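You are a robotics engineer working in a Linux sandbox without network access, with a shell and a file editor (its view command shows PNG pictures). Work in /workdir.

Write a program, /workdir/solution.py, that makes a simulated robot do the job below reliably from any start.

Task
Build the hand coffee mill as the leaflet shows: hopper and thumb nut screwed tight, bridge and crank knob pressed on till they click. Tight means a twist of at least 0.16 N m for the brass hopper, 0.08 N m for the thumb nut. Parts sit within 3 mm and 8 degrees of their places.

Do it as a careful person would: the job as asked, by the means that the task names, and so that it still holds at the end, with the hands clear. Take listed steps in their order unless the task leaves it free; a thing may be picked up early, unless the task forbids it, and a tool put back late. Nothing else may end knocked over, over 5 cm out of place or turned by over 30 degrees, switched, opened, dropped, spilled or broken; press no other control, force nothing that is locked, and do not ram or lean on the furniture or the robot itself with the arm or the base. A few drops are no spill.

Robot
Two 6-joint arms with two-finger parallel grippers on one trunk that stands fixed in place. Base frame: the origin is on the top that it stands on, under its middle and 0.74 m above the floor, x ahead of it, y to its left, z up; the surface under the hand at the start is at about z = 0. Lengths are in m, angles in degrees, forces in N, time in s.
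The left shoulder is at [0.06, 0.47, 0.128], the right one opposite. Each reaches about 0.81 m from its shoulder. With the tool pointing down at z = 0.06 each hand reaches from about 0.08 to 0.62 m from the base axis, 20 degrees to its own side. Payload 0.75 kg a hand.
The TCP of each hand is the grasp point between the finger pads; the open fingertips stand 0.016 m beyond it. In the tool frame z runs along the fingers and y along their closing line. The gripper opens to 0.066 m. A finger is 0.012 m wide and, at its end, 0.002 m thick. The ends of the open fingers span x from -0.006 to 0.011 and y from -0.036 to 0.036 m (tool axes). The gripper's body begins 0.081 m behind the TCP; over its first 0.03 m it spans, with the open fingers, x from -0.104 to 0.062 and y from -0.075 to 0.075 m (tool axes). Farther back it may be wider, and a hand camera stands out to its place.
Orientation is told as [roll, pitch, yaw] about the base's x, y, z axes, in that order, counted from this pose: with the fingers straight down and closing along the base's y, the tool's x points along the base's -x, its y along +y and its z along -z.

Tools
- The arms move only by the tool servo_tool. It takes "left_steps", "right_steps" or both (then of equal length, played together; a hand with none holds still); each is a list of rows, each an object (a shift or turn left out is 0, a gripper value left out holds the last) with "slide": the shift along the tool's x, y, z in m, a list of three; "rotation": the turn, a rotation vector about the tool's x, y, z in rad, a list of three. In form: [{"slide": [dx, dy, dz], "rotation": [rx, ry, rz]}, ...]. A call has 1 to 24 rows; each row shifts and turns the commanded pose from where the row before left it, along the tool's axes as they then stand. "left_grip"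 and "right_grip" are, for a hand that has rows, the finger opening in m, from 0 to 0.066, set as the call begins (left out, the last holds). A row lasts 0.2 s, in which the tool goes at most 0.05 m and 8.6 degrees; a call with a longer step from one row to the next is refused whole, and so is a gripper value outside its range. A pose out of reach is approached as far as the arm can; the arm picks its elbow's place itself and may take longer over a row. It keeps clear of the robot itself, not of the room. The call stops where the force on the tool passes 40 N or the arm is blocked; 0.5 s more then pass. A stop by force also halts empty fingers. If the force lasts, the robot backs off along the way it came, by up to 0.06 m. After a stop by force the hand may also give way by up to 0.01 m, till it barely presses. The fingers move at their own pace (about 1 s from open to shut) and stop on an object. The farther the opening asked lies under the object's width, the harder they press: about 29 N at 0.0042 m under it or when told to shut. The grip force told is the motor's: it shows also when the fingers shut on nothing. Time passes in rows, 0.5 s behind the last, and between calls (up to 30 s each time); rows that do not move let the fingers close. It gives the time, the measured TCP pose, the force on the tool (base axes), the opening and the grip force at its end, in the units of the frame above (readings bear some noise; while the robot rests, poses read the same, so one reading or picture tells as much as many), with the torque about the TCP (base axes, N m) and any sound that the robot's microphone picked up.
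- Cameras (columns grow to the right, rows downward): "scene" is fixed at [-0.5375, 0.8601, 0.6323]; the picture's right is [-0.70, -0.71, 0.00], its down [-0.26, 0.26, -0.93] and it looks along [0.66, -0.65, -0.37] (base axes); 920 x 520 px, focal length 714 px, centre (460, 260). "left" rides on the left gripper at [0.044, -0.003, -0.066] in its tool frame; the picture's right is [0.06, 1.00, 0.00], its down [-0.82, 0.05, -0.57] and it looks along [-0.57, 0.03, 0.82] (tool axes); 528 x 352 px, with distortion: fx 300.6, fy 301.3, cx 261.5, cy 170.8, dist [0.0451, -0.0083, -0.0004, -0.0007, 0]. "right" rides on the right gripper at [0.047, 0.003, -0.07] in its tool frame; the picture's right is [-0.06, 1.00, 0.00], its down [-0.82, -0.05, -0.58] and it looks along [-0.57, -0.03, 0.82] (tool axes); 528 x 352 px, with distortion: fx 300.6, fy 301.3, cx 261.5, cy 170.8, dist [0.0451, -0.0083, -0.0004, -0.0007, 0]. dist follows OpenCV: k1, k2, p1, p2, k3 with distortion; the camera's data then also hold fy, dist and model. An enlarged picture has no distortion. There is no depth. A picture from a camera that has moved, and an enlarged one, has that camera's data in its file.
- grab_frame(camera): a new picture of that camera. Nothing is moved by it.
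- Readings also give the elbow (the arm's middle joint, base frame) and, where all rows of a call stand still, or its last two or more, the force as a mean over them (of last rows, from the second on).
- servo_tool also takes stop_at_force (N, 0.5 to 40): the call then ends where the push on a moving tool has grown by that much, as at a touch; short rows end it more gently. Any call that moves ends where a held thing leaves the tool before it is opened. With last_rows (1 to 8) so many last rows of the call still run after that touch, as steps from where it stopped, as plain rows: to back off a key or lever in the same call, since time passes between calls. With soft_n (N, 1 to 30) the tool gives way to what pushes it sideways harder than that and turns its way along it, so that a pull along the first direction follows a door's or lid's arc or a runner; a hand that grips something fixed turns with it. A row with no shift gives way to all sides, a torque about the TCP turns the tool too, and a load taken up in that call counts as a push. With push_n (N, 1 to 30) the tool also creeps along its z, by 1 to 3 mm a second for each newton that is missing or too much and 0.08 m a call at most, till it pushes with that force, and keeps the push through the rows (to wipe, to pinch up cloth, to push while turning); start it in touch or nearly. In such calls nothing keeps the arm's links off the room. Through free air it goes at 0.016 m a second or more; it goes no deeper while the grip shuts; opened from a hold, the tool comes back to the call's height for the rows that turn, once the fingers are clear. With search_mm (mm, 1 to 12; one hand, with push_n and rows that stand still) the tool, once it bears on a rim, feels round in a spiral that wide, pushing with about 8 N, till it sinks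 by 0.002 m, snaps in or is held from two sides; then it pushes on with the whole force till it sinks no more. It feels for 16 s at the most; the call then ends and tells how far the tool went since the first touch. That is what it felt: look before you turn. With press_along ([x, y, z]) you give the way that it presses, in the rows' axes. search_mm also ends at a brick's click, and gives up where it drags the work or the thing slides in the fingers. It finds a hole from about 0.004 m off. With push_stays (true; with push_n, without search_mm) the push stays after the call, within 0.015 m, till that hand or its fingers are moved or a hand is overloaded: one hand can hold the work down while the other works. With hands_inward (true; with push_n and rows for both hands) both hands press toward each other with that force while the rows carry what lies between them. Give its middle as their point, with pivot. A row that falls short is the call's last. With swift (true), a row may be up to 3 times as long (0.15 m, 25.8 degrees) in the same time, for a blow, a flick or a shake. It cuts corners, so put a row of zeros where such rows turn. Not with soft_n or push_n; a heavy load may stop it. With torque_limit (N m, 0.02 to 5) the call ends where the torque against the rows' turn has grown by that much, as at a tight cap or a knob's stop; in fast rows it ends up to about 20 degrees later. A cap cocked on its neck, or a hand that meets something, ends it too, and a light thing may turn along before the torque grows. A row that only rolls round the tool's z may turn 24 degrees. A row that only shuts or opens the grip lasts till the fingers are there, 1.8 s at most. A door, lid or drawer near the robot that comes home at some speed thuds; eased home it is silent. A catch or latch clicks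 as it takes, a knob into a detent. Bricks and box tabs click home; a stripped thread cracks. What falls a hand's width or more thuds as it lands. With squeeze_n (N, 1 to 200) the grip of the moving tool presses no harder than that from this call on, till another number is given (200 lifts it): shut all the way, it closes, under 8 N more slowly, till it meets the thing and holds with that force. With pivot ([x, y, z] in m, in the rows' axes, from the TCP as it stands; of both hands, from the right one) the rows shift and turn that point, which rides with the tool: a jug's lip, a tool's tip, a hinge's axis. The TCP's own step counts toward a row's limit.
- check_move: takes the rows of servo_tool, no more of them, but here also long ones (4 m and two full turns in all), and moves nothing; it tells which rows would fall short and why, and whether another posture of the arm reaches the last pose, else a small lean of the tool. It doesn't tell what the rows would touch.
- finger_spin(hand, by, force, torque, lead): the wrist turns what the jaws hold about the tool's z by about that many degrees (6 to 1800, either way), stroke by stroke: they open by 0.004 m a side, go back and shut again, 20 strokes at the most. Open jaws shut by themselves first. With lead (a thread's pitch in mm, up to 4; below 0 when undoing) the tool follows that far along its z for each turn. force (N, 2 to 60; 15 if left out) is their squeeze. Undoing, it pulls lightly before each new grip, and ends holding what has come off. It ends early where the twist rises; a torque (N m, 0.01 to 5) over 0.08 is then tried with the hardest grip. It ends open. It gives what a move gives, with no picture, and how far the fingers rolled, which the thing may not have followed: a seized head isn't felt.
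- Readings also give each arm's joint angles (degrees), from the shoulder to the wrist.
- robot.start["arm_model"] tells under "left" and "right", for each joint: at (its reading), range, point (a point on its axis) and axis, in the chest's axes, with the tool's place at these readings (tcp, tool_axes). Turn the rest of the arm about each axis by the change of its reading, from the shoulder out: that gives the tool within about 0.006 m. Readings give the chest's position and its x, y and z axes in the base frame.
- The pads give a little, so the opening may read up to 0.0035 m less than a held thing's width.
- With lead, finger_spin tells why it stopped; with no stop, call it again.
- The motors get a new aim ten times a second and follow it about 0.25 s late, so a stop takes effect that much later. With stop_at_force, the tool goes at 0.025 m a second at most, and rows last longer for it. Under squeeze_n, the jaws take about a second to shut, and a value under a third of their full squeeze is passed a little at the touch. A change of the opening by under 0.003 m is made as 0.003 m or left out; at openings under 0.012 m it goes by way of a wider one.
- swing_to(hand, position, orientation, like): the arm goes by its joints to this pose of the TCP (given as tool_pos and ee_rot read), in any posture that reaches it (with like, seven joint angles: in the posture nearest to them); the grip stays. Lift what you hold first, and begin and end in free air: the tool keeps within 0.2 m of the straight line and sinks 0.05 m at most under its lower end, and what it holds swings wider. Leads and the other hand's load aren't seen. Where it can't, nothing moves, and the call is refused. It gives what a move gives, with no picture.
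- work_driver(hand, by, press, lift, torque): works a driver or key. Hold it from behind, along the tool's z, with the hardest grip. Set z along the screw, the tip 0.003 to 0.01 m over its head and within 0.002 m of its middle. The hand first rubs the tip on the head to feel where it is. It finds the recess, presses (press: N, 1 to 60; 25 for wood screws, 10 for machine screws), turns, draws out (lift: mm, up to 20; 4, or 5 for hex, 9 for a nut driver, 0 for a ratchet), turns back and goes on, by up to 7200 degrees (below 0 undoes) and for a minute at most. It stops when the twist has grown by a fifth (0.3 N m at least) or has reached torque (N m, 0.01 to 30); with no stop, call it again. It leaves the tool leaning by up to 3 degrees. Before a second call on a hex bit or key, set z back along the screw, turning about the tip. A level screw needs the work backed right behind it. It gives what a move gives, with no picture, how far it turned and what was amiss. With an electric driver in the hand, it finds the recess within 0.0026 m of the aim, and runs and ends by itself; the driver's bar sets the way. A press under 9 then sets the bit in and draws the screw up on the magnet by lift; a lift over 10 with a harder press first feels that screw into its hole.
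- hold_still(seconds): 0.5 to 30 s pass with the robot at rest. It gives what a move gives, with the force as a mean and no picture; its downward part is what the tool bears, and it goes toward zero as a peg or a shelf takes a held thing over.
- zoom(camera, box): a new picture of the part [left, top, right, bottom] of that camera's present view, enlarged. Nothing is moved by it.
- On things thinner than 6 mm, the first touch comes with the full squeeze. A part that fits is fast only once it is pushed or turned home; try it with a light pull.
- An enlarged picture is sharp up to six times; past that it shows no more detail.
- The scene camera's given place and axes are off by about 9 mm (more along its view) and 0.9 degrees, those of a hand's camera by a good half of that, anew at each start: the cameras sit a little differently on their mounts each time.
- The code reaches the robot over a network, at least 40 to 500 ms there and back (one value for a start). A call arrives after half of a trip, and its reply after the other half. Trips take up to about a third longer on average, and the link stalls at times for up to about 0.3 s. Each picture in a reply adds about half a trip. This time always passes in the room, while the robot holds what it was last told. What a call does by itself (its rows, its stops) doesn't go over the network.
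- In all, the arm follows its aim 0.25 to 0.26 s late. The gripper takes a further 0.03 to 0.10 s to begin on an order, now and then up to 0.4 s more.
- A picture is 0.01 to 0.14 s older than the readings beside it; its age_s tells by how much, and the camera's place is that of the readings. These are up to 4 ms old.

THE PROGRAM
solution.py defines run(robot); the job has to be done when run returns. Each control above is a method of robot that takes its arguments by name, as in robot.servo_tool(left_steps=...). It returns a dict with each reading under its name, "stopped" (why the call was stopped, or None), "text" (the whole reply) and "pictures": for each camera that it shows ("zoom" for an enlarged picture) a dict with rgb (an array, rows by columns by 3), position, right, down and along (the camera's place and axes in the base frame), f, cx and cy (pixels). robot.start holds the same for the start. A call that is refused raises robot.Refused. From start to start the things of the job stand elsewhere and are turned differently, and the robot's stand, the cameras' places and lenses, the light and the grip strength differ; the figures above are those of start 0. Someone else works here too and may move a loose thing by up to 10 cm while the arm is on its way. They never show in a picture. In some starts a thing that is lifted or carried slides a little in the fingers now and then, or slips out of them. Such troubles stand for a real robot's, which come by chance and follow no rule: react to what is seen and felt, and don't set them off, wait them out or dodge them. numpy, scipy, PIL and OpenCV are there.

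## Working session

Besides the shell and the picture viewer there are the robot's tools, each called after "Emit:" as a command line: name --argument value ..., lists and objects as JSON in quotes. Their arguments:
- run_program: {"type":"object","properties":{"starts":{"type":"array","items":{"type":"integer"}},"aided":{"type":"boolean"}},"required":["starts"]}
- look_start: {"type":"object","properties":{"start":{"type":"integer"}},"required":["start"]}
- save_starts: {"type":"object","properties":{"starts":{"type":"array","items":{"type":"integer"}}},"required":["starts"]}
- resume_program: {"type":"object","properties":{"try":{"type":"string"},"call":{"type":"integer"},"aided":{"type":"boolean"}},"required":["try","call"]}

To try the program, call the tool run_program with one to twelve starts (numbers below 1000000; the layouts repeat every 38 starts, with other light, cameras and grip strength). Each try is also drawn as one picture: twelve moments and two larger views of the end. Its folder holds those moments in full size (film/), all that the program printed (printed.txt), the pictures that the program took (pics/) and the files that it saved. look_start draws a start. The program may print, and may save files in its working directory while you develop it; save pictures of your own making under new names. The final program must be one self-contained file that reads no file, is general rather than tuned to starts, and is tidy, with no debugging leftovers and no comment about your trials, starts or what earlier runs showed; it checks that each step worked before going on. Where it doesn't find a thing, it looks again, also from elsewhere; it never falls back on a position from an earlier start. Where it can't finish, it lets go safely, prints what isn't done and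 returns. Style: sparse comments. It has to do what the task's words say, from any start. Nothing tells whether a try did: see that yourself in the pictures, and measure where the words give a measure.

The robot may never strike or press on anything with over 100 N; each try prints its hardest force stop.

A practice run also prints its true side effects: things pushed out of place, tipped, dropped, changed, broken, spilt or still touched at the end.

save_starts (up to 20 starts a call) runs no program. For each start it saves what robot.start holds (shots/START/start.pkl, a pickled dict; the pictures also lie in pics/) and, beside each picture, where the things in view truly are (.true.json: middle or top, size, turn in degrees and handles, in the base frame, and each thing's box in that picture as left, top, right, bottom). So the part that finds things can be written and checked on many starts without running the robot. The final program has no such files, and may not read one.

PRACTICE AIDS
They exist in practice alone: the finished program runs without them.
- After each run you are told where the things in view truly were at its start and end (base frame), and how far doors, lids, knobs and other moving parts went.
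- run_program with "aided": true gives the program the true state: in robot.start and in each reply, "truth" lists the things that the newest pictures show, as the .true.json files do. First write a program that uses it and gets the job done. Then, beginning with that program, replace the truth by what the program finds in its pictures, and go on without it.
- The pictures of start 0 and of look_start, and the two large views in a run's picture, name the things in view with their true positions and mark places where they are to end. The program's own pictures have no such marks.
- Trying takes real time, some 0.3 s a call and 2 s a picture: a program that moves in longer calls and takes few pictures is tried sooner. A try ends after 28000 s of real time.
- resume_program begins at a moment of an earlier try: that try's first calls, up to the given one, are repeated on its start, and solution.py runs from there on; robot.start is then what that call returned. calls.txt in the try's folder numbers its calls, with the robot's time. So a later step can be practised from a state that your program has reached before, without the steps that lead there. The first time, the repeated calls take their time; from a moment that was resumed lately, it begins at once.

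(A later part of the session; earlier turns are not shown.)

```bash
cd /workdir && cat src/p5_calib.py src/p6_room.py src/p7_bench.py
```

```text
# ---------------------------------------------------------------- learning the arms' errors

def skew(v):
    return np.array([[0, -v[2], v[1]], [v[2], 0, -v[0]], [-v[1], v[0], 0]])


class Calibration:
    """Joint, bending and camera errors of both arms, fitted to sightings of the case and of the fingertips."""

    def __init__(self, arms):
        self.arms, self.sightings, self.tips, self.stands = arms, [], {}, []

    @property
    def case(self):
        x, y, yaw = self.stands[-1]
        return pose((x, y, 0), EZ * yaw)

    def new_stand(self, T):
        self.stands.append(np.array([T[0, 3], T[1, 3], heading(T[:3, 0])]))

    def add(self, view, fit):
        self.sightings.append((view.arm, view.q, *self.in_camera(view, fit, 0.35 * MM, 0.15 * DEG), len(self.stands) - 1))
        self.solve()

    def add_tips(self, view, fit):
        self.tips[view.arm] = self.in_camera(view, fit, 0.15 * MM, 0.15 * DEG)
        self.solve()

    @staticmethod
    def in_camera(view, fit, shift, turn):
        axes = np.kron(np.eye(2), view.camera[:3, :3])
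        doubt = np.linalg.inv(axes.T @ fit.firmness @ axes + stiffness(0.02, 0.2)) + np.linalg.inv(stiffness(shift, turn))
        return inv(view.camera) @ fit.T, np.linalg.inv(doubt)

    def solve(self):
        for _ in range(4):
            n = 32 + 3 * len(self.stands)
            H, g = np.eye(n) * 1e-2, np.zeros(n)
            for k, arm in enumerate(self.arms):
                own = np.arange(16 * k, 16 * k + 16)
                H[own, own] += ERROR_SIZES ** -2
                g[own] -= arm.errors / ERROR_SIZES ** 2
                if arm in self.tips:
                    seen, firmness = self.tips[arm]
                    J = np.block([[np.eye(3), -skew(seen[:3, 3])], [np.zeros((3, 3)), np.eye(3)]])
                    miss = gap_to(seen, inv(arm.mount))
                    H[np.ix_(own[6:12], own[6:12])] += J.T @ firmness @ J
                    g[own[6:12]] += J.T @ firmness @ miss
            for arm, q, seen, firmness, stand in self.sightings:
                tool, rates, _ = arm.chain(q + arm.bend(q))
                camera = tool @ arm.mount
                back, where = camera[:3, :3].T, camera @ seen
                rates[:3] += np.cross(rates[3:].T, where[:3, 3] - tool[:3, 3]).T
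                J, k = np.zeros((6, n)), 16 * self.arms.index(arm)
                J[:, k:k + 6] = np.vstack([back @ rates[:3], back @ rates[3:]])
                J[:, k + 6:k + 12] = np.block([[np.eye(3), -skew(seen[:3, 3])], [np.zeros((3, 3)), np.eye(3)]])
                J[:, k + 12:k + 16] = J[:, k + 1:k + 5] * arm.load(q)[1:5]
                J[:3, 32 + 3 * stand:34 + 3 * stand], J[3:, 34 + 3 * stand] = -back[:, :2], -back[:, 2]
                x, y, yaw = self.stands[stand]
                miss = gap_to(seen, inv(camera) @ pose((x, y, 0), EZ * yaw))
                miss[3:] -= back[:, 2] * np.round(miss[3:] @ back[:, 2] / (np.pi / 2)) * np.pi / 2
                weight = firmness / (1 + miss @ firmness @ miss / 60) if len(self.sightings) > 12 else firmness
                H += J.T @ weight @ J
                g += J.T @ weight @ miss
            step = np.linalg.solve(H, g)
            for k, arm in enumerate(self.arms):
                arm.errors = arm.errors + step[16 * k:16 * k + 16]
            self.stands = list(np.array(self.stands).reshape(-1, 3) + step[32:].reshape(-1, 3))



# ---------------------------------------------------------------- keeping clear

FINGER = np.array([(16, -6, 11, 0, 3), (-10, -10.5, 14, 0, 14), (-40, -21, 20, 5, 28), (-81, -21, 20, 5, 42)], float)
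HAND_BODY = ([(x, y, -96, 15) for x in (-20, 0, 20) for y in range(-60, 61, 20)] + [(47, 0, -76, 16), (47, 0, -96, 16)]
             + [(x, y, -97, 16) for x in (-42, -66, -90) for y in (-20, 0, 20)]
             + [(0, y, -130, 40) for y in (-25, 25)] + [(-70, 0, -130, 40), (0, 0, -170, 42), (0, 0, -205, 42)])


@lru_cache(64)
def hand_balls(gap_mm):
    balls = list(HAND_BODY)
    for z in (16, 11, 5, -2, -10, -20, -30, -42, -56, -70):
        x0, x1, y0, y1 = (np.interp(-z, -FINGER[:, 0], FINGER[:, k]) for k in range(1, 5))
        balls += [(x, s * (gap_mm / 2 + y), z, 0) for x in np.linspace(x0, x1, 4) for y in (y0, y1) for s in (-1, 1)]
    return np.array(balls) * MM


@lru_cache(64)
def finger_shape(gap_mm):
    shape = Shape()
    for side in (-1, 1):
        def at(x, y, z):
            return x, side * (gap_mm / 2 + y), z
        a, b, b2, c, d = at(-0.94, -0.15, 15.65), at(8.92, 0, 15.9), at(8.92, 1.55, 15.9), at(-10.24, 2.46, -10), at(13.9, 13.57, -10)
        shape.line(a, c, 16).line(a, b, 10).line(b, b2, 1).line(b2, d, 16)
        shape.hull([at(x, y, 16.2) for x in (-1.2, 9.2) for y in (-0.2, 2)]
                   + [at(x, y, z) for z, x0, x1, y0, y1 in FINGER[1:3] for x in (x0, x1) for y in (y0, y1)])
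    return shape


class Thing:
    def __init__(self, kind, T):
        self.kind, self.T = kind, T

    @property
    def middle(self):
        return apply(self.T, self.kind.middle)


class Space:
    """Rounded boxes, and how near balls come to them."""

    def __init__(self, solids):
        backs = np.array([inv(T @ pose(box[:3])) for T, box in solids])
        self.turns, self.shifts = backs[:, :3, :3].transpose(0, 2, 1), backs[:, None, :3, 3]
        boxes = np.array([box for _, box in solids])[:, None]
        self.core, self.corner = boxes[..., 3:6] - boxes[..., 6:] * (1, 1, 0), boxes[..., 6]

    def distances(self, points):
        x, y, z = np.moveaxis(abs(points @ self.turns + self.shifts) - self.core, 2, 0)
        side = np.hypot(np.maximum(x, 0), np.maximum(y, 0)) + np.minimum(np.maximum(x, y), 0) - self.corner
        return (np.hypot(np.maximum(side, 0), np.maximum(z, 0)) + np.minimum(np.maximum(side, z), 0)).min(0)

    def clearance(self, balls):
        return float((self.distances(balls[:, :3]) - balls[:, 3]).min())


def placed(T, balls):
    return np.c_[apply(T, balls[:, :3]), balls[:, 3]]


def arm_balls(arm, q, gap=None, held=None):
    """Balls round the fingers, the hand, the forearm and what is held."""
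    tool, _, pivots = arm.chain(q + arm.bend(q))
    forearm = pivots[2] + np.linspace(0, 0.8, 5)[:, None] * (pivots[4] - pivots[2])
    balls = [placed(tool, hand_balls(round((arm.gap if gap is None else gap) / MM))), np.c_[forearm, np.full(5, 0.04)]]
    if held is not None:
        corners = apply(tool @ held.T, held.kind.shape.corners)
        balls.append(np.c_[corners, np.zeros(len(corners))])
    return np.vstack(balls)


def tucked(arm, q, floor, outer):
    """The posture with the hand raised to a height and the wrist drawn into easy reach."""
    T = arm.tool(q)
    wrist = T[:3, 3] - 0.2 * T[:3, 2] - arm.shoulder
    rise = max(floor - T[2, 3], 0)
    out = np.hypot(wrist[0], wrist[1])
    limit = np.sqrt(max(0.57 ** 2 - (wrist[2] + rise) ** 2, 0.04))
    return arm.solve(shifted(T, np.r_[wrist[:2] * (np.clip(out, 0.3, min(outer, limit)) / out - 1), rise]), q)


def sweep(arm, a, b):
    A, B = arm.tool(a), arm.tool(b)
    rows = max(norm(B[:3, 3] - A[:3, 3]) / 0.036, abs(b - a).max() / (7 * DEG), norm(gap_to(A, B)[3:]) / (7 * DEG), 0.01)
    return [a + s * (b - a) for s in arm.timing(rows)]


def route(arm, space, goal, margin=0.02):
    """Motor angles, one set a row, that lead to the goal clear of everything; or None."""
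    ends = [(arm.tool(q)[:3, 3], space.clearance(arm_balls(arm, q, held=arm.held)) - 2 * MM) for q in (arm.q, goal)]

    def clear(q):
        tip = arm.tool(q)[:3, 3]
        need = min(margin, *(room + 0.15 * norm(tip - end) for end, room in ends))
        return space.clearance(arm_balls(arm, q, held=arm.held)) > need

    def detours():
        yield []
        for floor in (0.08, 0.12, 0.16, 0.2, 0.24, 0.29):
            for outer in (0.6, 0.45, 0.35):
                first, last = tucked(arm, arm.q, floor, outer), tucked(arm, goal, floor, outer)
                yield from ([first], [last], [first, last])
        chance = np.random.default_rng(0)
        for _ in range(150):
            yield [tucked(arm, q + chance.normal(0, 0.2, 6), chance.uniform(0.05, 0.3), 0.6) for q in (arm.q, goal)]

    for vias in detours():
        if all(arm.room(q) > 0 for q in vias):
            stops = [arm.q] + vias + [goal]
            path = [q for a, b in zip(stops, stops[1:]) for q in sweep(arm, a, b)]
            if all(clear(q) for q in path[2::4] + path):
                return path
    return None


# ---------------------------------------------------------------- looking, taking and putting down

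SITE = np.array([0.195, 0.0, 0.0])
FLAT = stiffness((0.02, 0.02, 1.5 * MM), (0.5 * DEG, 0.5 * DEG, 10 * DEG))
FREE = stiffness(0.01, 10 * DEG)


def box(middle, half, corner=0.0):
    return np.eye(4), np.r_[middle, half, corner]


def grip_pose(grip, way, lean):
    """The tool's pose on a part, with the lowest corner of the fingers at the grip's height."""
    x = 2 + 7 * np.sin(lean)
    height = grip[3] + 3 * np.cos(lean) + max((11 - x) * np.sin(lean), (-6 - x) * np.sin(lean))
    return pose(np.array([grip[0], grip[1], height]) * MM, hand_turn(way, lean)) @ pose((-x * MM, 0, 3 * MM - TIP))


class Bench:
    def __init__(self, robot):
        self.robot = robot
        self.arms = self.left, self.right = [Arm(robot, side) for side in ('left', 'right')]
        self.calibration = Calibration(self.arms)
        self.case, self.loose, self.built, self.boards = None, [], [], []
        self.room = [box((0, 0, -0.5), (2, 2, 0.5)), box((0, -1.095, 0), (2, 0.5, 2)), box((0, 0, 0), (0.06, 0.06, 1), 0.06)]
        for arm in self.arms:
            self.room += [box(arm.shoulder * (1, 1, 0), (0.105, 0.105, 0.022), 0.04), box(arm.shoulder * (1, 1, 0), (0.07, 0.07, 0.16), 0.07)]

    def mill(self):
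        return [self.case] + [Thing(part.kind, self.case.T @ part.T) for part in self.built] if self.case else []

    def space(self, arm, without=()):
        things = [thing for thing in self.loose + self.mill() if thing not in without]
        other = self.right if arm is self.left else self.left
        balls = [ball for ball in arm_balls(other, other.q) if ball[3] > 0.03] + [np.r_[other.tool()[:3, 3], 0.045]]
        return Space(self.room + self.boards + [(thing.T, bulk) for thing in things for bulk in thing.kind.bulk]
                     + [box(ball[:3], [ball[3]] * 3, ball[3]) for ball in balls])

    def shapes(self, without=()):
        return [(thing.kind.shape, thing.T) for thing in self.loose + self.mill() if thing not in without]

    def go(self, arm, goal, grip=None, without=()):
        path = route(arm, self.space(arm, without), goal)
        if path is None:
            raise Trouble('no free way for the %s arm' % arm.side)
        stop = arm.play(path, grip)
        if stop:
            raise Trouble('the %s arm was stopped: %s' % (arm.side, stop))

    def park(self, arm):
        self.go(arm, arm.solve(pose((0.33, 0.39 * arm.sign, 0.26), hand_turn(-0.3 * arm.sign))))

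    def vantage(self, arm, target, distance, turn=0.0, lean=0.0):
        """A free posture from which the camera sees the target, as near as may be to the one asked for."""
        space, facing = self.space(arm), heading(target - arm.shoulder) + turn
        options = product((0, 20, -20, 45, -45, 90, -90), (0, 10, -10, 20, -20, 32), (0, 0.03, 0.06, 0.1))
        for aside, more, farther in sorted(options, key=lambda o: abs(o[0]) / 2 + abs(o[1]) + 400 * o[2]):
            q = arm.solve(arm.pose_to_see(target, facing + aside * DEG, lean + more * DEG, distance + farther))
            if arm.room(q) > 3 * DEG and space.clearance(arm_balls(arm, q, held=arm.held)) > 0.018:
                return q
        raise Trouble('no place to look from')

    def learn_fingers(self, arm):
        for gap in (0.02, OPEN):
            arm.grip(gap)
            view = arm.snap([110, 20, 418, 225])
            fingers, view.blockers = view.blockers[0][0].bare(), []
            fit = match(view, fingers, view.tool, stiffness(6 * MM, 0.5 * DEG), 0.016, depths=(0.86, 0.93, 1, 1.07, 1.15))
            print('fingers', arm.side, round(fit.score, 2), gap_to(view.tool, fit.T) * 1000)
            self.calibration.add_tips(view, fit)

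    def find_case(self, view, around, reach):
        """Searches a picture for the case, in any turn. Of its four like turns, the nearest to the last is given."""
        found, steps = [], np.arange(-reach, reach + 0.01, 0.06)
        for x, y, yaw in product(steps, steps, np.arange(0, 90, 15) * DEG):
            T = pose(around * (1, 1, 0) + (x, y, 0), EZ * yaw)
            if view.inside(view.pixels(apply(T, CASE.middle))):
                pixels = 0.04 * view.f / norm(T[:3, 3] - view.eye)
                found += slide_search(view, PLAIN_CASE, T, pixels, keep=1, same_height=True, finest=3.0)
        found.sort(key=lambda item: -item[0])
        fits = [refine([view], PLAIN_CASE, T, FREE, (), (10, 8, 6, 5, 4, 3, 2, 1.5, 1.2)) for _, T in found[:6]]
        fit = max(fits, key=lambda fit: fit.score * min(fit.count, 150))
        print('find case', [round(s, 2) for s, _ in found[:6]], [round(f.score, 2) for f in fits], fit.T[:3, 3])
        off = heading(fit.T[:3, 0]) - heading(self.case.T[:3, 0])
        fit.T = fit.T @ pose(turn=EZ * (wrap(off, np.pi / 2) - off))
        return fit

    def sight_case(self, arm, turn=0.0, lean=0.0, distance=0.24, first=False):
        for _ in range(3):
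            self.go(arm, self.vantage(arm, self.case.middle, distance, turn, lean))
            view = arm.look(self.case.middle, 0.2 if first else 0.17)
            fit = match(view, CASE.shape, self.case.T, FREE, 0.03 if first else 0.015, depths=(0.93, 1, 1.07) if first else (1,))
            print('case', arm.side, round(fit.score, 2), gap_to(self.case.T, fit.T) / np.r_[[MM] * 3, [DEG] * 3])
            if fit.score > 0.55:
                self.calibration.add(view, fit)
                self.case.T = self.calibration.case
                return
            fit = self.find_case(arm.look(), self.case.middle, 0.12)
            if fit.score > 0.5:
                self.calibration.new_stand(fit.T)
                self.case.T = self.calibration.case
        raise Trouble('the case is not to be seen')

    def plan_grips(self, arm, thing, usable=lambda held: 0.0, leans=(0, 8, -8, 16, -16, 25, -25, 35, -35)):
        """The best free grip: the postures over it and on it, the opening, and the part's pose in the hand."""
        space, best = self.space(arm, [thing]), None
        for lean in np.array(leans) * DEG:
            for rank, grip in enumerate(thing.kind.grips):
                cost = abs(lean) / DEG + 2 * rank
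                for way in np.arange(0, 360, 15) * DEG if grip[4] is None else [grip[4] * DEG]:
                    if best and best[0] < cost:
                        break
                    G = grip_pose(grip, way, lean)
                    on = arm.solve(thing.T @ G)
                    rise = thing.kind.height - grip[3] * MM + 0.015
                    over = arm.solve(shifted(thing.T @ G, thing.T[:3, 2] * min(rise, 0.05)), on) if arm.room(on) > 0 else None
                    if arm.room(over) <= 0:
                        continue
                    for spare in (12, 7):
                        opening = min((grip[2] + spare) * MM, OPEN)
                        free = min(space.clearance(arm_balls(arm, q, opening)) for q in (on, (on + over) / 2, over))
                        if free > 0.6 * MM:
                            total = (cost + 12 - spare + 3 * max(3 - free / MM, 0) + abs(on[5]) / DEG / 40 + abs(on[3]) / DEG / 20
                                     + max(12 - arm.room(over) / DEG, 0) / 2)
                            if not best or total < best[0]:
                                total += usable(inv(G))
                                if total < (best[0] if best else np.inf):
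                                    best = total, over, on, opening, G
        return best and best[1:]

    def see_thing(self, arm, thing, prior=FREE, reach=0.012):
        view = arm.look(thing.middle, thing.kind.size + 2 * reach)
        fit = match(view, thing.kind.shape, thing.T, prior, reach, self.shapes([thing]))
        print('see', thing.kind.name, round(fit.score, 2), fit.count, gap_to(thing.T, fit.T) / np.r_[[MM] * 3, [DEG] * 3])
        self.robot.note(view=(thing.kind.name, fit.T, view.camera))
        return fit

    def see_held(self, arm):
        held, tool = arm.held, arm.tool()
        view = arm.look(apply(tool, held.middle), held.kind.size + 0.012)
        axes = np.kron(np.eye(2), view.tool[:3, :3])
        prior = axes @ stiffness((4 * MM, 1 * MM, 4 * MM), (2 * DEG, 8 * DEG, 3 * DEG)) @ axes.T
        fit = match(view, held.kind.shape, view.tool @ held.T, prior, 0.004, depths=(1,))
        print('held', held.kind.name, round(fit.score, 2), fit.count, gap_to(held.T, inv(view.tool) @ fit.T) / np.r_[[MM] * 3, [DEG] * 3], 'gap', arm.gap)
        self.robot.note(view=(held.kind.name, fit.T, view.camera))
        held.T = inv(view.tool) @ fit.T
        return fit

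    def take(self, arm, thing, usable=lambda held: 0.0, lift=0.02):
        self.go(arm, self.vantage(arm, thing.middle, 0.15 + 0.5 * thing.kind.size), OPEN)
        thing.T = self.see_thing(arm, thing, FLAT).T
        over, on, opening, G = self.plan_grips(arm, thing, usable)
        self.go(arm, over, opening)
        thing.T = self.see_thing(arm, thing, FLAT, 0.004).T
        goal, up = thing.T @ G, thing.T[:3, 2]
        arm.settle(shifted(goal, up * ((arm.tool()[:3, 3] - goal[:3, 3]) @ up)), 0.8 * MM, 3)
        arm.move(goal, 0.05)
        arm.settle(goal, 0.6 * MM, 3)
        print('at grip', gap_to(arm.tool(), goal)[:3] / MM)
        held = Thing(thing.kind, inv(arm.tool()) @ thing.T)
        arm.grip(0)
        if thing in self.loose:
            self.loose.remove(thing)
        arm.held = held
        arm.move(shifted(arm.tool(), lift * EZ), 0.05, learn=False)
        self.see_held(arm)

    def see_case(self, arm):
        view = arm.look(self.case.middle, 0.19)
        if arm.held:
            view.blockers.append((arm.held.kind.shape, view.tool @ arm.held.T))
        fit = match(view, CASE.shape, self.case.T, FLAT, 0.008, self.shapes([self.case]))
        print('case', round(fit.score, 2), fit.count, gap_to(self.case.T, fit.T) / np.r_[[MM] * 3, [DEG] * 3])
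        self.robot.note(view=('case', fit.T, view.camera))
        self.case.T = fit.T

    def plan_put(self, arm, held, target, rise, turns=None, without=()):
        """The cheapest turn about the target's axis in which the arm can lower the part onto it."""
        space, best = self.space(arm, without), (np.inf, None)
        for turn in np.arange(0, 360, 20) * DEG if turns is None else turns:
            tool = target @ pose(turn=EZ * turn) @ inv(held)
            low = arm.solve(tool)
            high = arm.solve(shifted(tool, rise), low) if arm.room(low) > 0 else None
            if arm.room(high) > 0:
                cost = abs(low[5]) / DEG / 40 + abs(low[3]) / DEG / 20 + max(14 - arm.room(high) / DEG, 0) / 2
                if cost < best[0] and min(space.clearance(arm_balls(arm, q, 0.03)) for q in (low, high)) > 0:
                    best = cost, turn
        return best
```

```bash
cd /workdir && cat dev/h.py dev/e.py dev/t5.py dev/x0.py dev/vz.py dev/build.py dev/mont.py; cat tab.py
```

```text
import pickle,types,glob
np.set_printoptions(precision=2,suppress=True,linewidth=200)
KN={'mill case':CASE,'grounds drawer':DRAWER,'ball bearing':BEARING,'spindle':SPINDLE,'cone burr':CONE,'ring burr':RING,'brass hopper':HOPPER,'bearing bridge':BRIDGE,'hopper lid':LID,'spacer':SPACER,'crank':CRANK,'thumb nut':NUT,'crank knob':KNOB}
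KINDS_BY={k.name:k for k in KN.values()}
def tpose(t):
    k=KN[t['name']]; return pose(t['centre'],[0,0,t['yaw']*DEG])@pose(-k.middle)
class Pk(pickle.Pickler):
    def persistent_id(s,o):
        if isinstance(o,Kind): return ('kind',o.name)
        if isinstance(o,Log): return ('robot',)
        if isinstance(o,type) and globals().get(o.__name__) is o and o.__module__==__name__: return ('class',o.__name__)
def checkpoint(b,tag):
    for a in b.arms: a.reply={k:v for k,v in a.reply.items() if k not in('pictures','scene','left','right')}
    Pk(open(f'ck_{tag}.pkl','wb')).dump((b,b.robot.n)); print('CHECKPOINT',tag,b.robot.n)
def restore(robot,run,tag):
    class Up(pickle.Unpickler):
        def persistent_load(s,p): return KINDS_BY[p[1]] if p[0]=='kind' else robot if p[0]=='robot' else globals()[p[1]]
    b,n=Up(open(glob.glob(f'/workdir/runs/{run:03d}_*/ck_{tag}.pkl')[0],'rb')).load(); robot.n=n
    return b
def from_truth(b,robot):
    seen={}
    for t in truth(robot.start): seen[(t['name'],tuple(t['centre']))]=t
    for t in seen.values():
        if t['name']=='mill case': b.case=Thing(CASE,tpose(t)); b.calibration.new_stand(b.case.T)
        elif t['name'] in KN:
            b.loose.append(Thing(KN[t['name']],tpose(t)))
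            if t['name']=='spindle': b.boards.append(box((*t['centre'][:2],0.017),(0.0105,0.0105,0.017),0.0105))
        elif 'board' in t['name']: b.boards.append((pose((*t['centre'][:2],0),EZ*t['yaw']*DEG),np.r_[0,0,0.0045,0.13,0.14,0.0045,0]))
    b.room.append(box((0.68,-0.28,0),(0.17,0.22,0.27)))
def tell(b,*names):
    r=b.robot.grab_frame(camera='scene')
    for t in truth(r):
        if t['name'] in names: print('   TRUE',t['name'],np.array(t['centre'])*1000,'yaw',t['yaw'],'tilt',t['tilt'],{k:v for k,v in t.items() if k not in('name','centre','size','yaw','tilt','box')})
def extra(r):
    return [l for l in r['text'].split('\n') if not l.startswith(('left_','right_','chest','time','left joints','right joints'))]
def fz(arm,tag=''):
    print('  ',tag,'tcp',arm.tool()[:3,3]*1000,'F',arm.force,'tq',arm.reply[arm.side+'_torque'],'gap',arm.gap,arm.reply[arm.side+'_gripper_force'],extra(arm.reply))
U=np.r_[[MM]*3,[DEG]*3]
def slide(b,arm,goal):
    case=b.case
    def usable(held): return 0 if arm.room(arm.solve(goal@inv(held)))>0.1 else np.inf
    over,on,opening,G=b.plan_grips(arm,case,usable)
    b.go(arm,over,opening)
    arm.settle(shifted(case.T@G,EZ*0.02),0.8*MM); arm.move(case.T@G,0.04); arm.settle(case.T@G,0.6*MM); fz(arm,'on')
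    held=inv(arm.tool())@case.T
    arm.grip(0); fz(arm,'shut')
    g=gap_to(arm.tool()@held,goal)
    arm.move(goal@inv(held),0.06,force=EZ*5+2*unit(g[:3]*(1,1,0))); fz(arm,'drag'); tell(b,'mill case')
    arm.play([arm.q],learn=False); fz(arm,'relax')
    case.T=arm.tool()@held; case.T=pose(case.T[:3,3]*(1,1,0),EZ*heading(case.T[:3,0]))
    arm.grip(OPEN); arm.move(shifted(arm.tool(),EZ*0.04),0.05); tell(b,'mill case')
    b.calibration.new_stand(case.T)
def begin(robot):
    b=Bench(robot); from_truth(b,robot)
    for arm in b.arms: b.learn_fingers(arm)
    b.park(b.right)
    for arm in b.arms:
        for k,(turn,lean,d) in enumerate([(0,10,.26),(55,10,.25),(-50,5,.24),(90,25,.25),(0,35,.27)]):
            b.sight_case(arm,turn*DEG*arm.sign,lean*DEG,d,k==0)
        b.park(arm)
    for _ in range(3):
        slide(b,b.right,pose(SITE,EZ*90*DEG))
        for arm in b.arms[::-1]:
            for k,(turn,lean,d) in enumerate([(0,5,.2),(60,0,.2),(-60,0,.2),(0,0,.26)]):
                b.sight_case(arm,turn*DEG*arm.sign,lean*DEG,d,k==0)
            print(arm.errors[:6]/DEG,arm.errors[6:9]/MM,arm.errors[9:]/DEG,b.calibration.stands)
            b.park(arm)
        if norm(b.case.T[:3,3]-SITE)<0.02: break
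    checkpoint(b,'site'); return b
def drawer(b):
    arm=b.left; th=[t for t in b.loose if t.kind is DRAWER][0]
    seat=lambda out,up=0:b.case.T@pose((0,-0.007-out,0.014+up))
    b.take(arm,th,lambda held:b.plan_put(arm,held,seat(0.1),EZ*0.02,[0])[0]+(0 if held[0,1]<0 else 20))
    b.go(arm,arm.solve(seat(0.11,0.012)@inv(arm.held.T)))
    b.see_case(arm); b.see_held(arm)
    print(arm.settle(seat(0.103,0.0015)@inv(arm.held.T),0.5*MM)); b.see_case(arm); b.see_held(arm)
    rel=lambda:gap_to(np.eye(4),inv(seat(0))@arm.tool()@arm.held.T)/U
    for out,up in ((0.094,0.0015),(0.093,-0.001),(0.085,-0.001),(0.07,-0.001),(0.043,-0.001)):
        arm.move(seat(out,up)@inv(arm.held.T),0.03,learn=False); print(out,rel()); fz(arm); tell(b,'grounds drawer','mill case')
    arm.look(b.case.middle,0.2)
    assert rel()[1]>-60
    arm.grip(OPEN); arm.held=None; arm.move(shifted(arm.tool(),EZ*0.05)); tell(b,'grounds drawer','mill case')
    P=lambda out,z:seat(out)@pose((0,-0.064-0.011,z+0.016),hand_turn(90*DEG))
    arm.move(P(0.065,0.06),grip=0.0); arm.move(P(0.065,0.01))
    for out in (0.03,0.01,0,-0.005,-0.01,-0.015):
        arm.move(P(out,0.01),0.03,learn=False); print(out,gap_to(P(0,0.01),arm.tool())/U); fz(arm); tell(b,'grounds drawer','mill case'); arm.look(b.case.middle,0.2)
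    arm.move(P(0.03,0.01)); arm.move(P(0.03,0.1),grip=OPEN)
    b.built.append(Thing(DRAWER,pose((0,-0.007,0.014))))
    checkpoint(b,'drawer')
def put(b,arm,kind,name,entry,low=-0.001,seat=None,steps=(),release=True,at=(0,0),turns=None):
    seat=kind.seat if seat is None else seat
    th=[t for t in b.loose if t.kind is kind][0]
    target=lambda z:b.case.T@pose((*at,z))
    skip=[b.case]
    b.take(arm,th,lambda held:b.plan_put(arm,held,target(seat+max(low,0)),EZ*(entry-seat-max(low,0)+0.005),turns,skip)[0],0.04 if kind is SPINDLE else 0.02)
    tell(b,name)
    cost,turn=b.plan_put(arm,arm.held.T,target(seat+max(low,0)),EZ*(entry-seat-max(low,0)+0.005),turns,skip)
    P=lambda z:target(z)@pose(turn=EZ*turn)@inv(arm.held.T)
    rel=lambda:gap_to(target(seat)@pose(turn=EZ*turn),arm.tool()@arm.held.T)/U
    b.go(arm,arm.solve(P(max(entry,0.095)+0.012)))
    b.see_case(arm); b.see_held(arm)
    arm.move(P(entry+0.006),0.04); print(rel()); arm.move(P(entry+0.003),0.03); print(rel()); arm.settle(P(entry+0.003),0.6*MM,4); print(rel())
    checkpoint(b,name.replace(' ','_')+'_over')
    for z in (*steps,seat+low):
        arm.move(P(z),0.03,learn=False); print('to',z,rel()); fz(arm); tell(b,name)
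    b.see_held(arm); b.see_case(arm); print(rel())
    if release: let_go(b,arm,name,seat)
    return P
def let_go(b,arm,name,seat):
    kind=arm.held.kind
    arm.play([arm.q],learn=False); arm.grip(arm.gap+0.008); fz(arm,'open'); arm.held=None; tell(b,name)
    X=arm.tool(); arm.move(shifted(X,EZ*max(0.02,(0.215 if any(t.kind is SPINDLE for t in b.built) or kind is SPINDLE else 0.13)-X[2,3])),0.06); tell(b,name,'mill case')
    b.built.append(Thing(kind,pose((0,0,seat)))); arm.look(apply(b.case.T,(0,0,seat)),0.1)
    checkpoint(b,name.replace(' ','_'))
def run(robot):
    robot=Log(robot); b=begin(robot); drawer(b)
    put(b,b.left,BEARING,'ball bearing',0.080,0)
    put(b,b.left,SPINDLE,'spindle',0.084,steps=(0.079,0.07))
    put(b,b.left,CONE,'cone burr',0.189,0.007,steps=(0.18,0.168,0.14))
    put(b,b.left,RING,'ring burr',0.189,steps=(0.15,0.11,0.093,0.087))
import numpy as np, cv2, time, os, pickle
from scipy.spatial.transform import Rotation as Rot
R0=np.diag([-1.,1.,-1.])
def rot_of(rpy): return Rot.from_euler('xyz',rpy,degrees=True).as_matrix()@R0
def rpy_of(R): return Rot.from_matrix(R@R0).as_euler('xyz',degrees=True)
def save(n,p): cv2.imwrite(n+'.png',p['rgb'][:,:,::-1])
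CAM={'left':np.array([0.044,-0.003,-0.066]),'right':np.array([0.047,0.003,-0.07])}
def unit(v): v=np.array(v,float); return v/np.linalg.norm(v)
def view_pose(hand,P,dist,yaw,pitch):
    R=rot_of([0,pitch,yaw])
    al=R@unit([-0.57,0.03 if hand=='left' else -0.03,0.82])
    c=np.array(P)-al*dist
    return c-R@CAM[hand],R
def proj(p,P):
    d=np.array(P)-p['position']; z=d@p['along']
    return np.array([p['cx']+p['f']*(d@p['right'])/z,p['cy']+p['f']*(d@p['down'])/z]),z
def truth(r):
    t=r['truth']
    return t['things'] if isinstance(t,dict) else t
class Log:
    def __init__(s,robot):
        s.r=robot; s.start=robot.start; s.Refused=robot.Refused; s.f=open('log.pkl','wb'); s.n=0
        s.put('start',{},robot.start)
    def put(s,name,kw,r):
        d={k:v for k,v in r.items() if k not in('pictures','scene','left','right')}
        d['pictures']={}
        for c,p in r.get('pictures',{}).items():
            q={k:v for k,v in p.items() if k!='rgb'}
            q['jpg']=cv2.imencode('.jpg',p['rgb'][:,:,::-1],[1,96,cv2.IMWRITE_JPEG_SAMPLING_FACTOR,cv2.IMWRITE_JPEG_SAMPLING_FACTOR_444])[1].tobytes()
            d['pictures'][c]=q
        pickle.dump((s.n,name,kw,d),s.f); s.f.flush()
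    def note(s,**kw): s.put('note',kw,{})
    def __getattr__(s,name):
        fn=getattr(s.r,name)
        def call(**kw):
            s.n+=1
            r=fn(**kw); s.put(name,kw,r); return r
        return call
def load(run):
    import glob
    f=open(glob.glob(f'/workdir/runs/{run:03d}_*/log.pkl')[0] if isinstance(run,int) else run,'rb'); out=[]
    while True:
        try: out.append(pickle.load(f))
        except EOFError: return out
def rgb(p): return cv2.imdecode(np.frombuffer(p['jpg'],np.uint8),1)[:,:,::-1]
class Kin:
    def __init__(s,start,hand):
        m=start['arm_model'][hand]; k=[0,1,3,4,5,6]
        s.q0=np.radians(np.array(m['at'])[k]); s.pt=np.array(m['point'])[k]+[0,0,0.128]; s.ax=np.array([unit(m['axis'][i]) for i in k])
        s.p=np.array(m['tcp'])+[0,0,0.128]; R=np.array(m['tool_axes']).T; u,_,v=np.linalg.svd(R); s.R=u@v
    def fk(s,q,jac=False):
        R=np.eye(3); t=np.zeros(3); A=[];P=[]
        for a,p,d in zip(s.ax,s.pt,q-s.q0):
            A.append(R@a); P.append(R@p+t)
            Rj=Rot.from_rotvec(a*d).as_matrix(); t=t+R@(p-Rj@p); R=R@Rj
        p=R@s.p+t
        if jac:
            A=np.array(A); return p,R@s.R,np.vstack([np.cross(A,p-np.array(P)).T,A.T])
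        return p,R@s.R
    def ik(s,p,R,q):
        q=q.copy()
        for i in range(20):
            p1,R1,J=s.fk(q,True); e=np.r_[p-p1,Rot.from_matrix(R@R1.T).as_rotvec()]
            q+=np.linalg.solve(J.T@J+1e-9*np.eye(6),J.T@e)
            if abs(e).max()<1e-8: break
        return q
def qof(r,h): return np.radians(np.array(r[h+'_joint angles'])[[0,1,3,4,5,6]])
import sys,glob,os
from x0 import load,rgb,Log,Kin,qof,truth,rot_of,rpy_of
from mont import mont
for _f in sorted(glob.glob('/workdir/src/p*.py')): exec(compile(open(_f).read(),_f,'exec'))
np.set_printoptions(precision=2,suppress=True,linewidth=200)
def mkview(p):
    q=dict(p); q['rgb']=rgb(p); return View(q)
def draw(view,items,blockers=(),s=1,gain=1.0):
    im=view.rgb[:,:,::-1].astype(np.float32)
    im=np.ascontiguousarray((255*(im/255)**(1/gain)).astype(np.uint8))
    im=cv2.resize(im,None,fx=s,fy=s,interpolation=cv2.INTER_CUBIC)
    cols=[(0,255,0),(255,0,255),(0,255,255),(255,255,0),(0,0,255)]
    for k,(sh,T) in enumerate(items):
        _,px,n,_,_=outline(view,sh,T,blockers)
        for p in px: cv2.circle(im,tuple(np.round(((p+0.5)*s-0.5)*8).astype(int)),8 if s>1 else 6,cols[k%5],-1,cv2.LINE_AA,3)
    return im
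def fit_dims(build,dims,data,free=None,spreads=(4,3,2,2,1.5,1.2,1.2),prior_mm=1.0,verbose=True,sig={}):
    """data: list of [view,T,blockers]; joint fit of dims and poses"""
    free=list(dims) if free is None else free; d0=dict(dims); dims=dict(dims)
    for sp in spreads:
        sh=build(dims); shs=[build({**dims,k:dims[k]+0.01}) for k in free]
        S=np.diag([1/sig.get(k,prior_mm)**2 for k in free]); g=S@np.array([d0[k]-dims[k] for k in free]); keep=[]
        for item in data:
            v,T,bl=item
            pts,px,n,w,idx=outline(v,sh,T,bl)
            if len(pts)<10: keep.append(None); continue
            miss,cl=nearest_edges(v,px,n,sp); J=pixel_rates(v,pts,n,T[:3,3]); eye=inv(T)[:3,3]
            D=np.array([((v.pixels(apply(T,s.edges(eye)[0][idx]))-px)*n).sum(1)/0.01 for s in shs]).T
            w=w*cl/(1+(miss/(0.7*sp))**2)**2
            H=(J.T*w)@J+stiffness(0.01,0.1); B=(J.T*w)@D; Hi=np.linalg.inv(H); b=J.T@(w*miss)
            S+=(D.T*w)@D-B.T@Hi@B; g+=D.T@(w*miss)-B.T@Hi@b; keep.append((Hi,B,b))
        dd=np.linalg.solve(S,g)
        for k,x in zip(free,dd): dims[k]+=x
        for item,kk in zip(data,keep):
            if kk: item[1]=nudged(item[1],kk[0]@(kk[2]-kk[1]@dd))
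    sd=np.sqrt(np.diag(np.linalg.inv(S)))
    if verbose: print(' '.join(f'{k}={dims[k]:.2f}({s:.2f})' for k,s in zip(free,sd)))
    return dims
def tpose(t):
    return pose(np.array(t['centre'])-[0,0,t['size'][2]/2],[0,0,t['yaw']*DEG])
import glob,sys
src=''.join(open(f).read() for f in sorted(glob.glob('/workdir/src/p*.py')))
if len(sys.argv)>1:
    src+='\n\nimport sys; sys.path.insert(0,"/workdir/dev")\nfrom x0 import Log,truth\n'+open('/workdir/dev/h.py').read()+''.join(open(f).read() for f in sys.argv[1:])
open('/workdir/solution.py','w').write(src.rstrip()+'\n')
compile(src,'solution.py','exec')
import cv2,numpy as np,sys,glob
def mont(files,out='/tmp/a.png',cols=3,w=528,flip=False,label=True):
    ims=[]
    for f in files:
        im=cv2.imread(f) if isinstance(f,str) else f
        if im is None: continue
        if flip: im=im[::-1,::-1]
        h=int(w*2/3)
        s=min(w/im.shape[1],h/im.shape[0]); im=cv2.resize(im,None,fx=s,fy=s,interpolation=cv2.INTER_AREA if s<1 else cv2.INTER_LINEAR)
        c=np.zeros((h,w,3),np.uint8); c[:min(h,im.shape[0]),:min(w,im.shape[1])]=im[:h,:w]
        if label and isinstance(f,str): cv2.putText(c,f.split('/')[-1][:-4],(3,13),0,0.45,(0,255,255),1)
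        ims.append(c)
    while len(ims)%cols: ims.append(np.zeros_like(ims[0]))
    cv2.imwrite(out,np.vstack([np.hstack(ims[i:i+cols]) for i in range(0,len(ims),cols)]))
if __name__=='__main__':
    import argparse
    a=argparse.ArgumentParser(); a.add_argument('f',nargs='+'); a.add_argument('-o',default='/tmp/a.png'); a.add_argument('-c',type=int,default=3); a.add_argument('-w',type=int,default=528); a.add_argument('-r',action='store_true')
    a=a.parse_args(); mont(a.f,a.o,a.c,a.w,a.r)
import json,collections,sys
rows=collections.defaultdict(list)
for s in range(38):
    d=json.load(open(f'shots/{s}/pics/000_scene.true.json'))
    seen={}
    for c in ['scene','left','right']:
        for t in json.load(open(f'shots/{s}/pics/000_{c}.true.json'))['things']:
            seen[(t['name'],tuple(t['centre']))]=t
    for t in seen.values():
        rows[t['name']].append((s,t))
for n,l in rows.items():
    if len(sys.argv)>1 and n not in sys.argv[1:]: continue
    print(n,len(l))
    print('; '.join(f"{s}:{t['centre'][0]*1000:.0f},{t['centre'][1]*1000:.0f},{t['centre'][2]*1000:.0f} y{t['yaw']:.0f} t{t['tilt']}" for s,t in l))
    print(collections.Counter(tuple(t['size']) for s,t in l), set(k for s,t in l for k in t))
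```

View /workdir/start0/pics/000_scene.png

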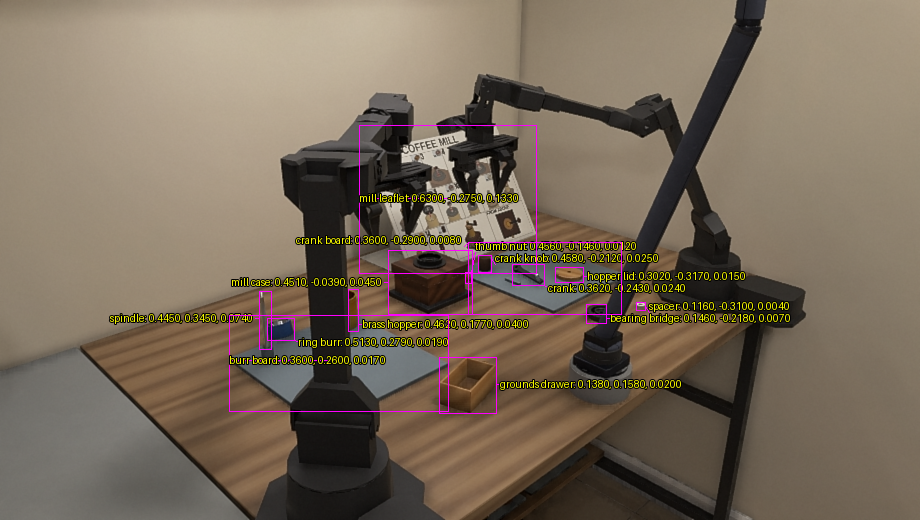

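```bash
cd /workdir && tail -60 runs/013_start14/printed.txt; ls runs/013_start14 runs/013_start14/pics | head -80; ls *.png /tmp/*.png 2>/dev/null | head -30
```

```text
case right 0.81 [ 0.12  0.3   0.27 -0.07  0.01 -0.09]
case right 0.81 [ 0.78  0.12 -0.24  0.09 -0.42 -0.07]
   on tcp [329.37  -6.68  97.62] F [-1.  -1.8 -2.1] tq [0.12, 0.0, 0.05] gap 0.0659 0.1 []
   shut tcp [328.78  -6.27  97.63] F [-5.  -8.5 -0.3] tq [0.26, 0.1, -0.03] gap 0.0521 33.1 []
   drag tcp [197.38   1.29  96.8 ] F [7.3 7.7 0.3] tq [-0.13, -0.34, -0.11] gap 0.0517 31.3 []
   TRUE mill case [202.   2.  45.] yaw 92.0 tilt 0 {'foot_top_z': [0.0, 0.09]}
   relax tcp [197.38   1.09  96.69] F [ 1.8  7.6 -0.2] tq [-0.13, -0.29, -0.04] gap 0.0517 31.8 []
   TRUE mill case [202.   2.  45.] yaw 92.0 tilt 0 {'foot_top_z': [0.0, 0.09]}
case right 0.79 [1.3  2.63 0.03 0.07 0.06 3.15]
case right 0.85 [-0.71 -0.06 -0.01  0.05 -0.13 -0.14]
case right 0.82 [ 0.27  0.83 -0.06  0.1   0.08 -0.05]
case right 0.84 [-0.29 -0.16  0.05  0.03  0.12  0.04]
[-0.45 -0.55  0.37  1.17  1.09 -2.35] [-1.79 -2.24 11.98] [ 0.12  0.36 -0.04  0.4   0.04  0.49  0.5 ] [array([ 0.33, -0.01,  0.75]), array([0.2 , 0.  , 1.61])]
case left 0.79 [-0.31  0.89  0.07  0.07  0.12 -0.09]
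case left 0.83 [ 0.41 -0.3   0.1   0.16 -0.25  0.02]
case left 0.79 [0.13 0.2  0.18 0.03 0.01 0.15]
case left 0.81 [-0.16  0.27  0.17  0.01  0.1  -0.06]
[-0.26 -0.15 -0.03  1.05  1.07  0.43] [-7.78 -1.4  -0.39] [-0.35  0.26  0.2   0.16 -0.2  -0.41  0.22] [array([ 0.33, -0.01,  0.75]), array([0.2 , 0.  , 1.61])]
CHECKPOINT site 72
see drawer 0.79 176 [-2.72 -0.59 -0.96  0.11  0.34  0.04]
see drawer 0.64 170 [-0.6   0.54  0.47  0.04  0.17  0.03]
at grip [ 0.12 -0.04 -0.25]
held drawer 0.69 163 [-0.44 -0.12 -0.75 -0.11 -0.33  0.56] gap 0.055
case 0.88 34 [ 0.23 -0.9   0.2  -0.06 -0.05  0.19]
held drawer 0.65 164 [-0.03 -0.27  0.06  0.19 -0.1   0.08] gap 0.055
0.0004551389334973675
case 0.78 32 [-0.37  0.17  0.24 -0.01 -0.03  0.34]
held drawer 0.64 163 [-0.03 -0.03  0.05  0.07 -0.05  0.02] gap 0.055
0.094 [ -0.52 -92.7   -0.47  -0.05  -0.17  -0.32]
    tcp [324.03   7.06  50.  ] F [ 5.4 -9.3 -1. ] tq [0.11, 0.09, -0.01] gap 0.055 32.5 []
   TRUE mill case [202.   2.  45.] yaw 92.0 tilt 0 {'foot_top_z': [0.0, 0.09]}
   TRUE grounds drawer [311.   7.  34.] yaw 92.0 tilt 0 {'foot_top_z': [0.014, 0.054]}
0.093 [  0.11 -92.6   -0.36   0.15  -0.07  -0.12]
    tcp [324.02   7.85  50.01] F [-1.   2.7 -1.9] tq [-0.05, -0.03, 0.04] gap 0.055 32.9 []
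   TRUE mill case [202.   2.  45.] yaw 92.0 tilt 0 {'foot_top_z': [0.0, 0.09]}
   TRUE grounds drawer [311.   8.  34.] yaw 93.0 tilt 0 {'foot_top_z': [0.014, 0.054]}
0.085 [  0.8  -90.53  -0.48  -0.27   0.11   0.39]
    tcp [321.64   8.77  50.08] F [ 7.1 -9.   1.1] tq [0.23, 0.25, -0.02] gap 0.055 32.9 []
   TRUE mill case [202.   2.  45.] yaw 92.0 tilt 0 {'foot_top_z': [0.0, 0.09]}
   TRUE grounds drawer [308.   8.  34.] yaw 93.0 tilt 0 {'foot_top_z': [0.014, 0.054]}
0.07 [  5.35 -90.35  -0.46  -0.99   0.26   1.51]
    tcp [320.76  13.89  50.41] F [10.8 -5.9 -1.2] tq [0.0, 0.11, -0.13] gap 0.055 32.9 []
   TRUE mill case [201.   2.  45.] yaw 93.0 tilt 0 {'foot_top_z': [0.0, 0.09]}
   TRUE grounds drawer [308.  13.  34.] yaw 94.0 tilt 1 {'foot_top_z': [0.014, 0.055]}
0.043 [ 10.77 -76.22  -0.81  -1.71  -0.23   2.36]
    tcp [305.91  18.68  50.37] F [10.7 -1.9  1.1] tq [0.1, -0.09, -0.34] gap 0.055 33.0 []
   TRUE mill case [190.   2.  45.] yaw 99.0 tilt 0 {'foot_top_z': [0.0, 0.09]}
   TRUE grounds drawer [294.  18.  34.] yaw 95.0 tilt 0 {'foot_top_z': [0.014, 0.054]}
Traceback (most recent call last):
  File "solution.py", line 1215, in run
    robot=Log(robot); b=begin(robot); drawer(b)
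                                      ~~~~~~^^^
  File "solution.py", line 1180, in drawer
    assert rel()[1]>-60
           ^^^^^^^^^^^^
AssertionError
runs/013_start14:
calls.txt
ck_site.pkl
film
film.png
log.pkl
pics
printed.txt
solution.py

runs/013_start14/pics:
000_left.json
000_left.png
000_right.json
000_right.png
000_scene.json
000_scene.png
002_zoom.json
002_zoom.png
004_zoom.json
004_zoom.png
007_zoom.json
007_zoom.png
009_zoom.json
009_zoom.png
013_zoom.json
013_zoom.png
016_zoom.json
016_zoom.png
019_zoom.json
019_zoom.png
023_zoom.json
023_zoom.png
026_zoom.json
026_zoom.png
030_zoom.json
030_zoom.png
032_zoom.json
032_zoom.png
036_zoom.json
036_zoom.png
040_zoom.json
040_zoom.png
043_zoom.json
043_zoom.png
065_scene.json
065_scene.png
069_scene.json
069_scene.png
071_zoom.json
071_zoom.png
074_zoom.json
074_zoom.png
076_zoom.json
076_zoom.png
079_zoom.json
079_zoom.png
083_zoom.json
083_zoom.png
086_zoom.json
086_zoom.png
088_zoom.json
088_zoom.png
091_zoom.json
091_zoom.png
094_zoom.json
094_zoom.png
097_zoom.json
097_zoom.png
105_zoom.json
105_zoom.png
110_zoom.json
110_zoom.png
111_zoom.json
111_zoom.png
115_zoom.json
115_zoom.png
116_zoom.json
116_zoom.png
118_scene.json
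/tmp/a.png
/tmp/b.png
```

```bash
cd /workdir && ls runs/013_start14/pics/*.png | tail -14 && python3 dev/mont.py runs/013_start14/pics/{110,111,115,116}_zoom.png $(ls runs/013_start14/pics/*zoom.png | tail -1) runs/013_start14/pics/079_zoom.png -c 3
```

```text
runs/013_start14/pics/091_zoom.png
runs/013_start14/pics/094_zoom.png
runs/013_start14/pics/097_zoom.png
runs/013_start14/pics/105_zoom.png
runs/013_start14/pics/110_zoom.png
runs/013_start14/pics/111_zoom.png
runs/013_start14/pics/115_zoom.png
runs/013_start14/pics/116_zoom.png
runs/013_start14/pics/118_scene.png
runs/013_start14/pics/120_scene.png
runs/013_start14/pics/122_scene.png
runs/013_start14/pics/124_scene.png
runs/013_start14/pics/126_scene.png
runs/013_start14/pics/127_zoom.png
```

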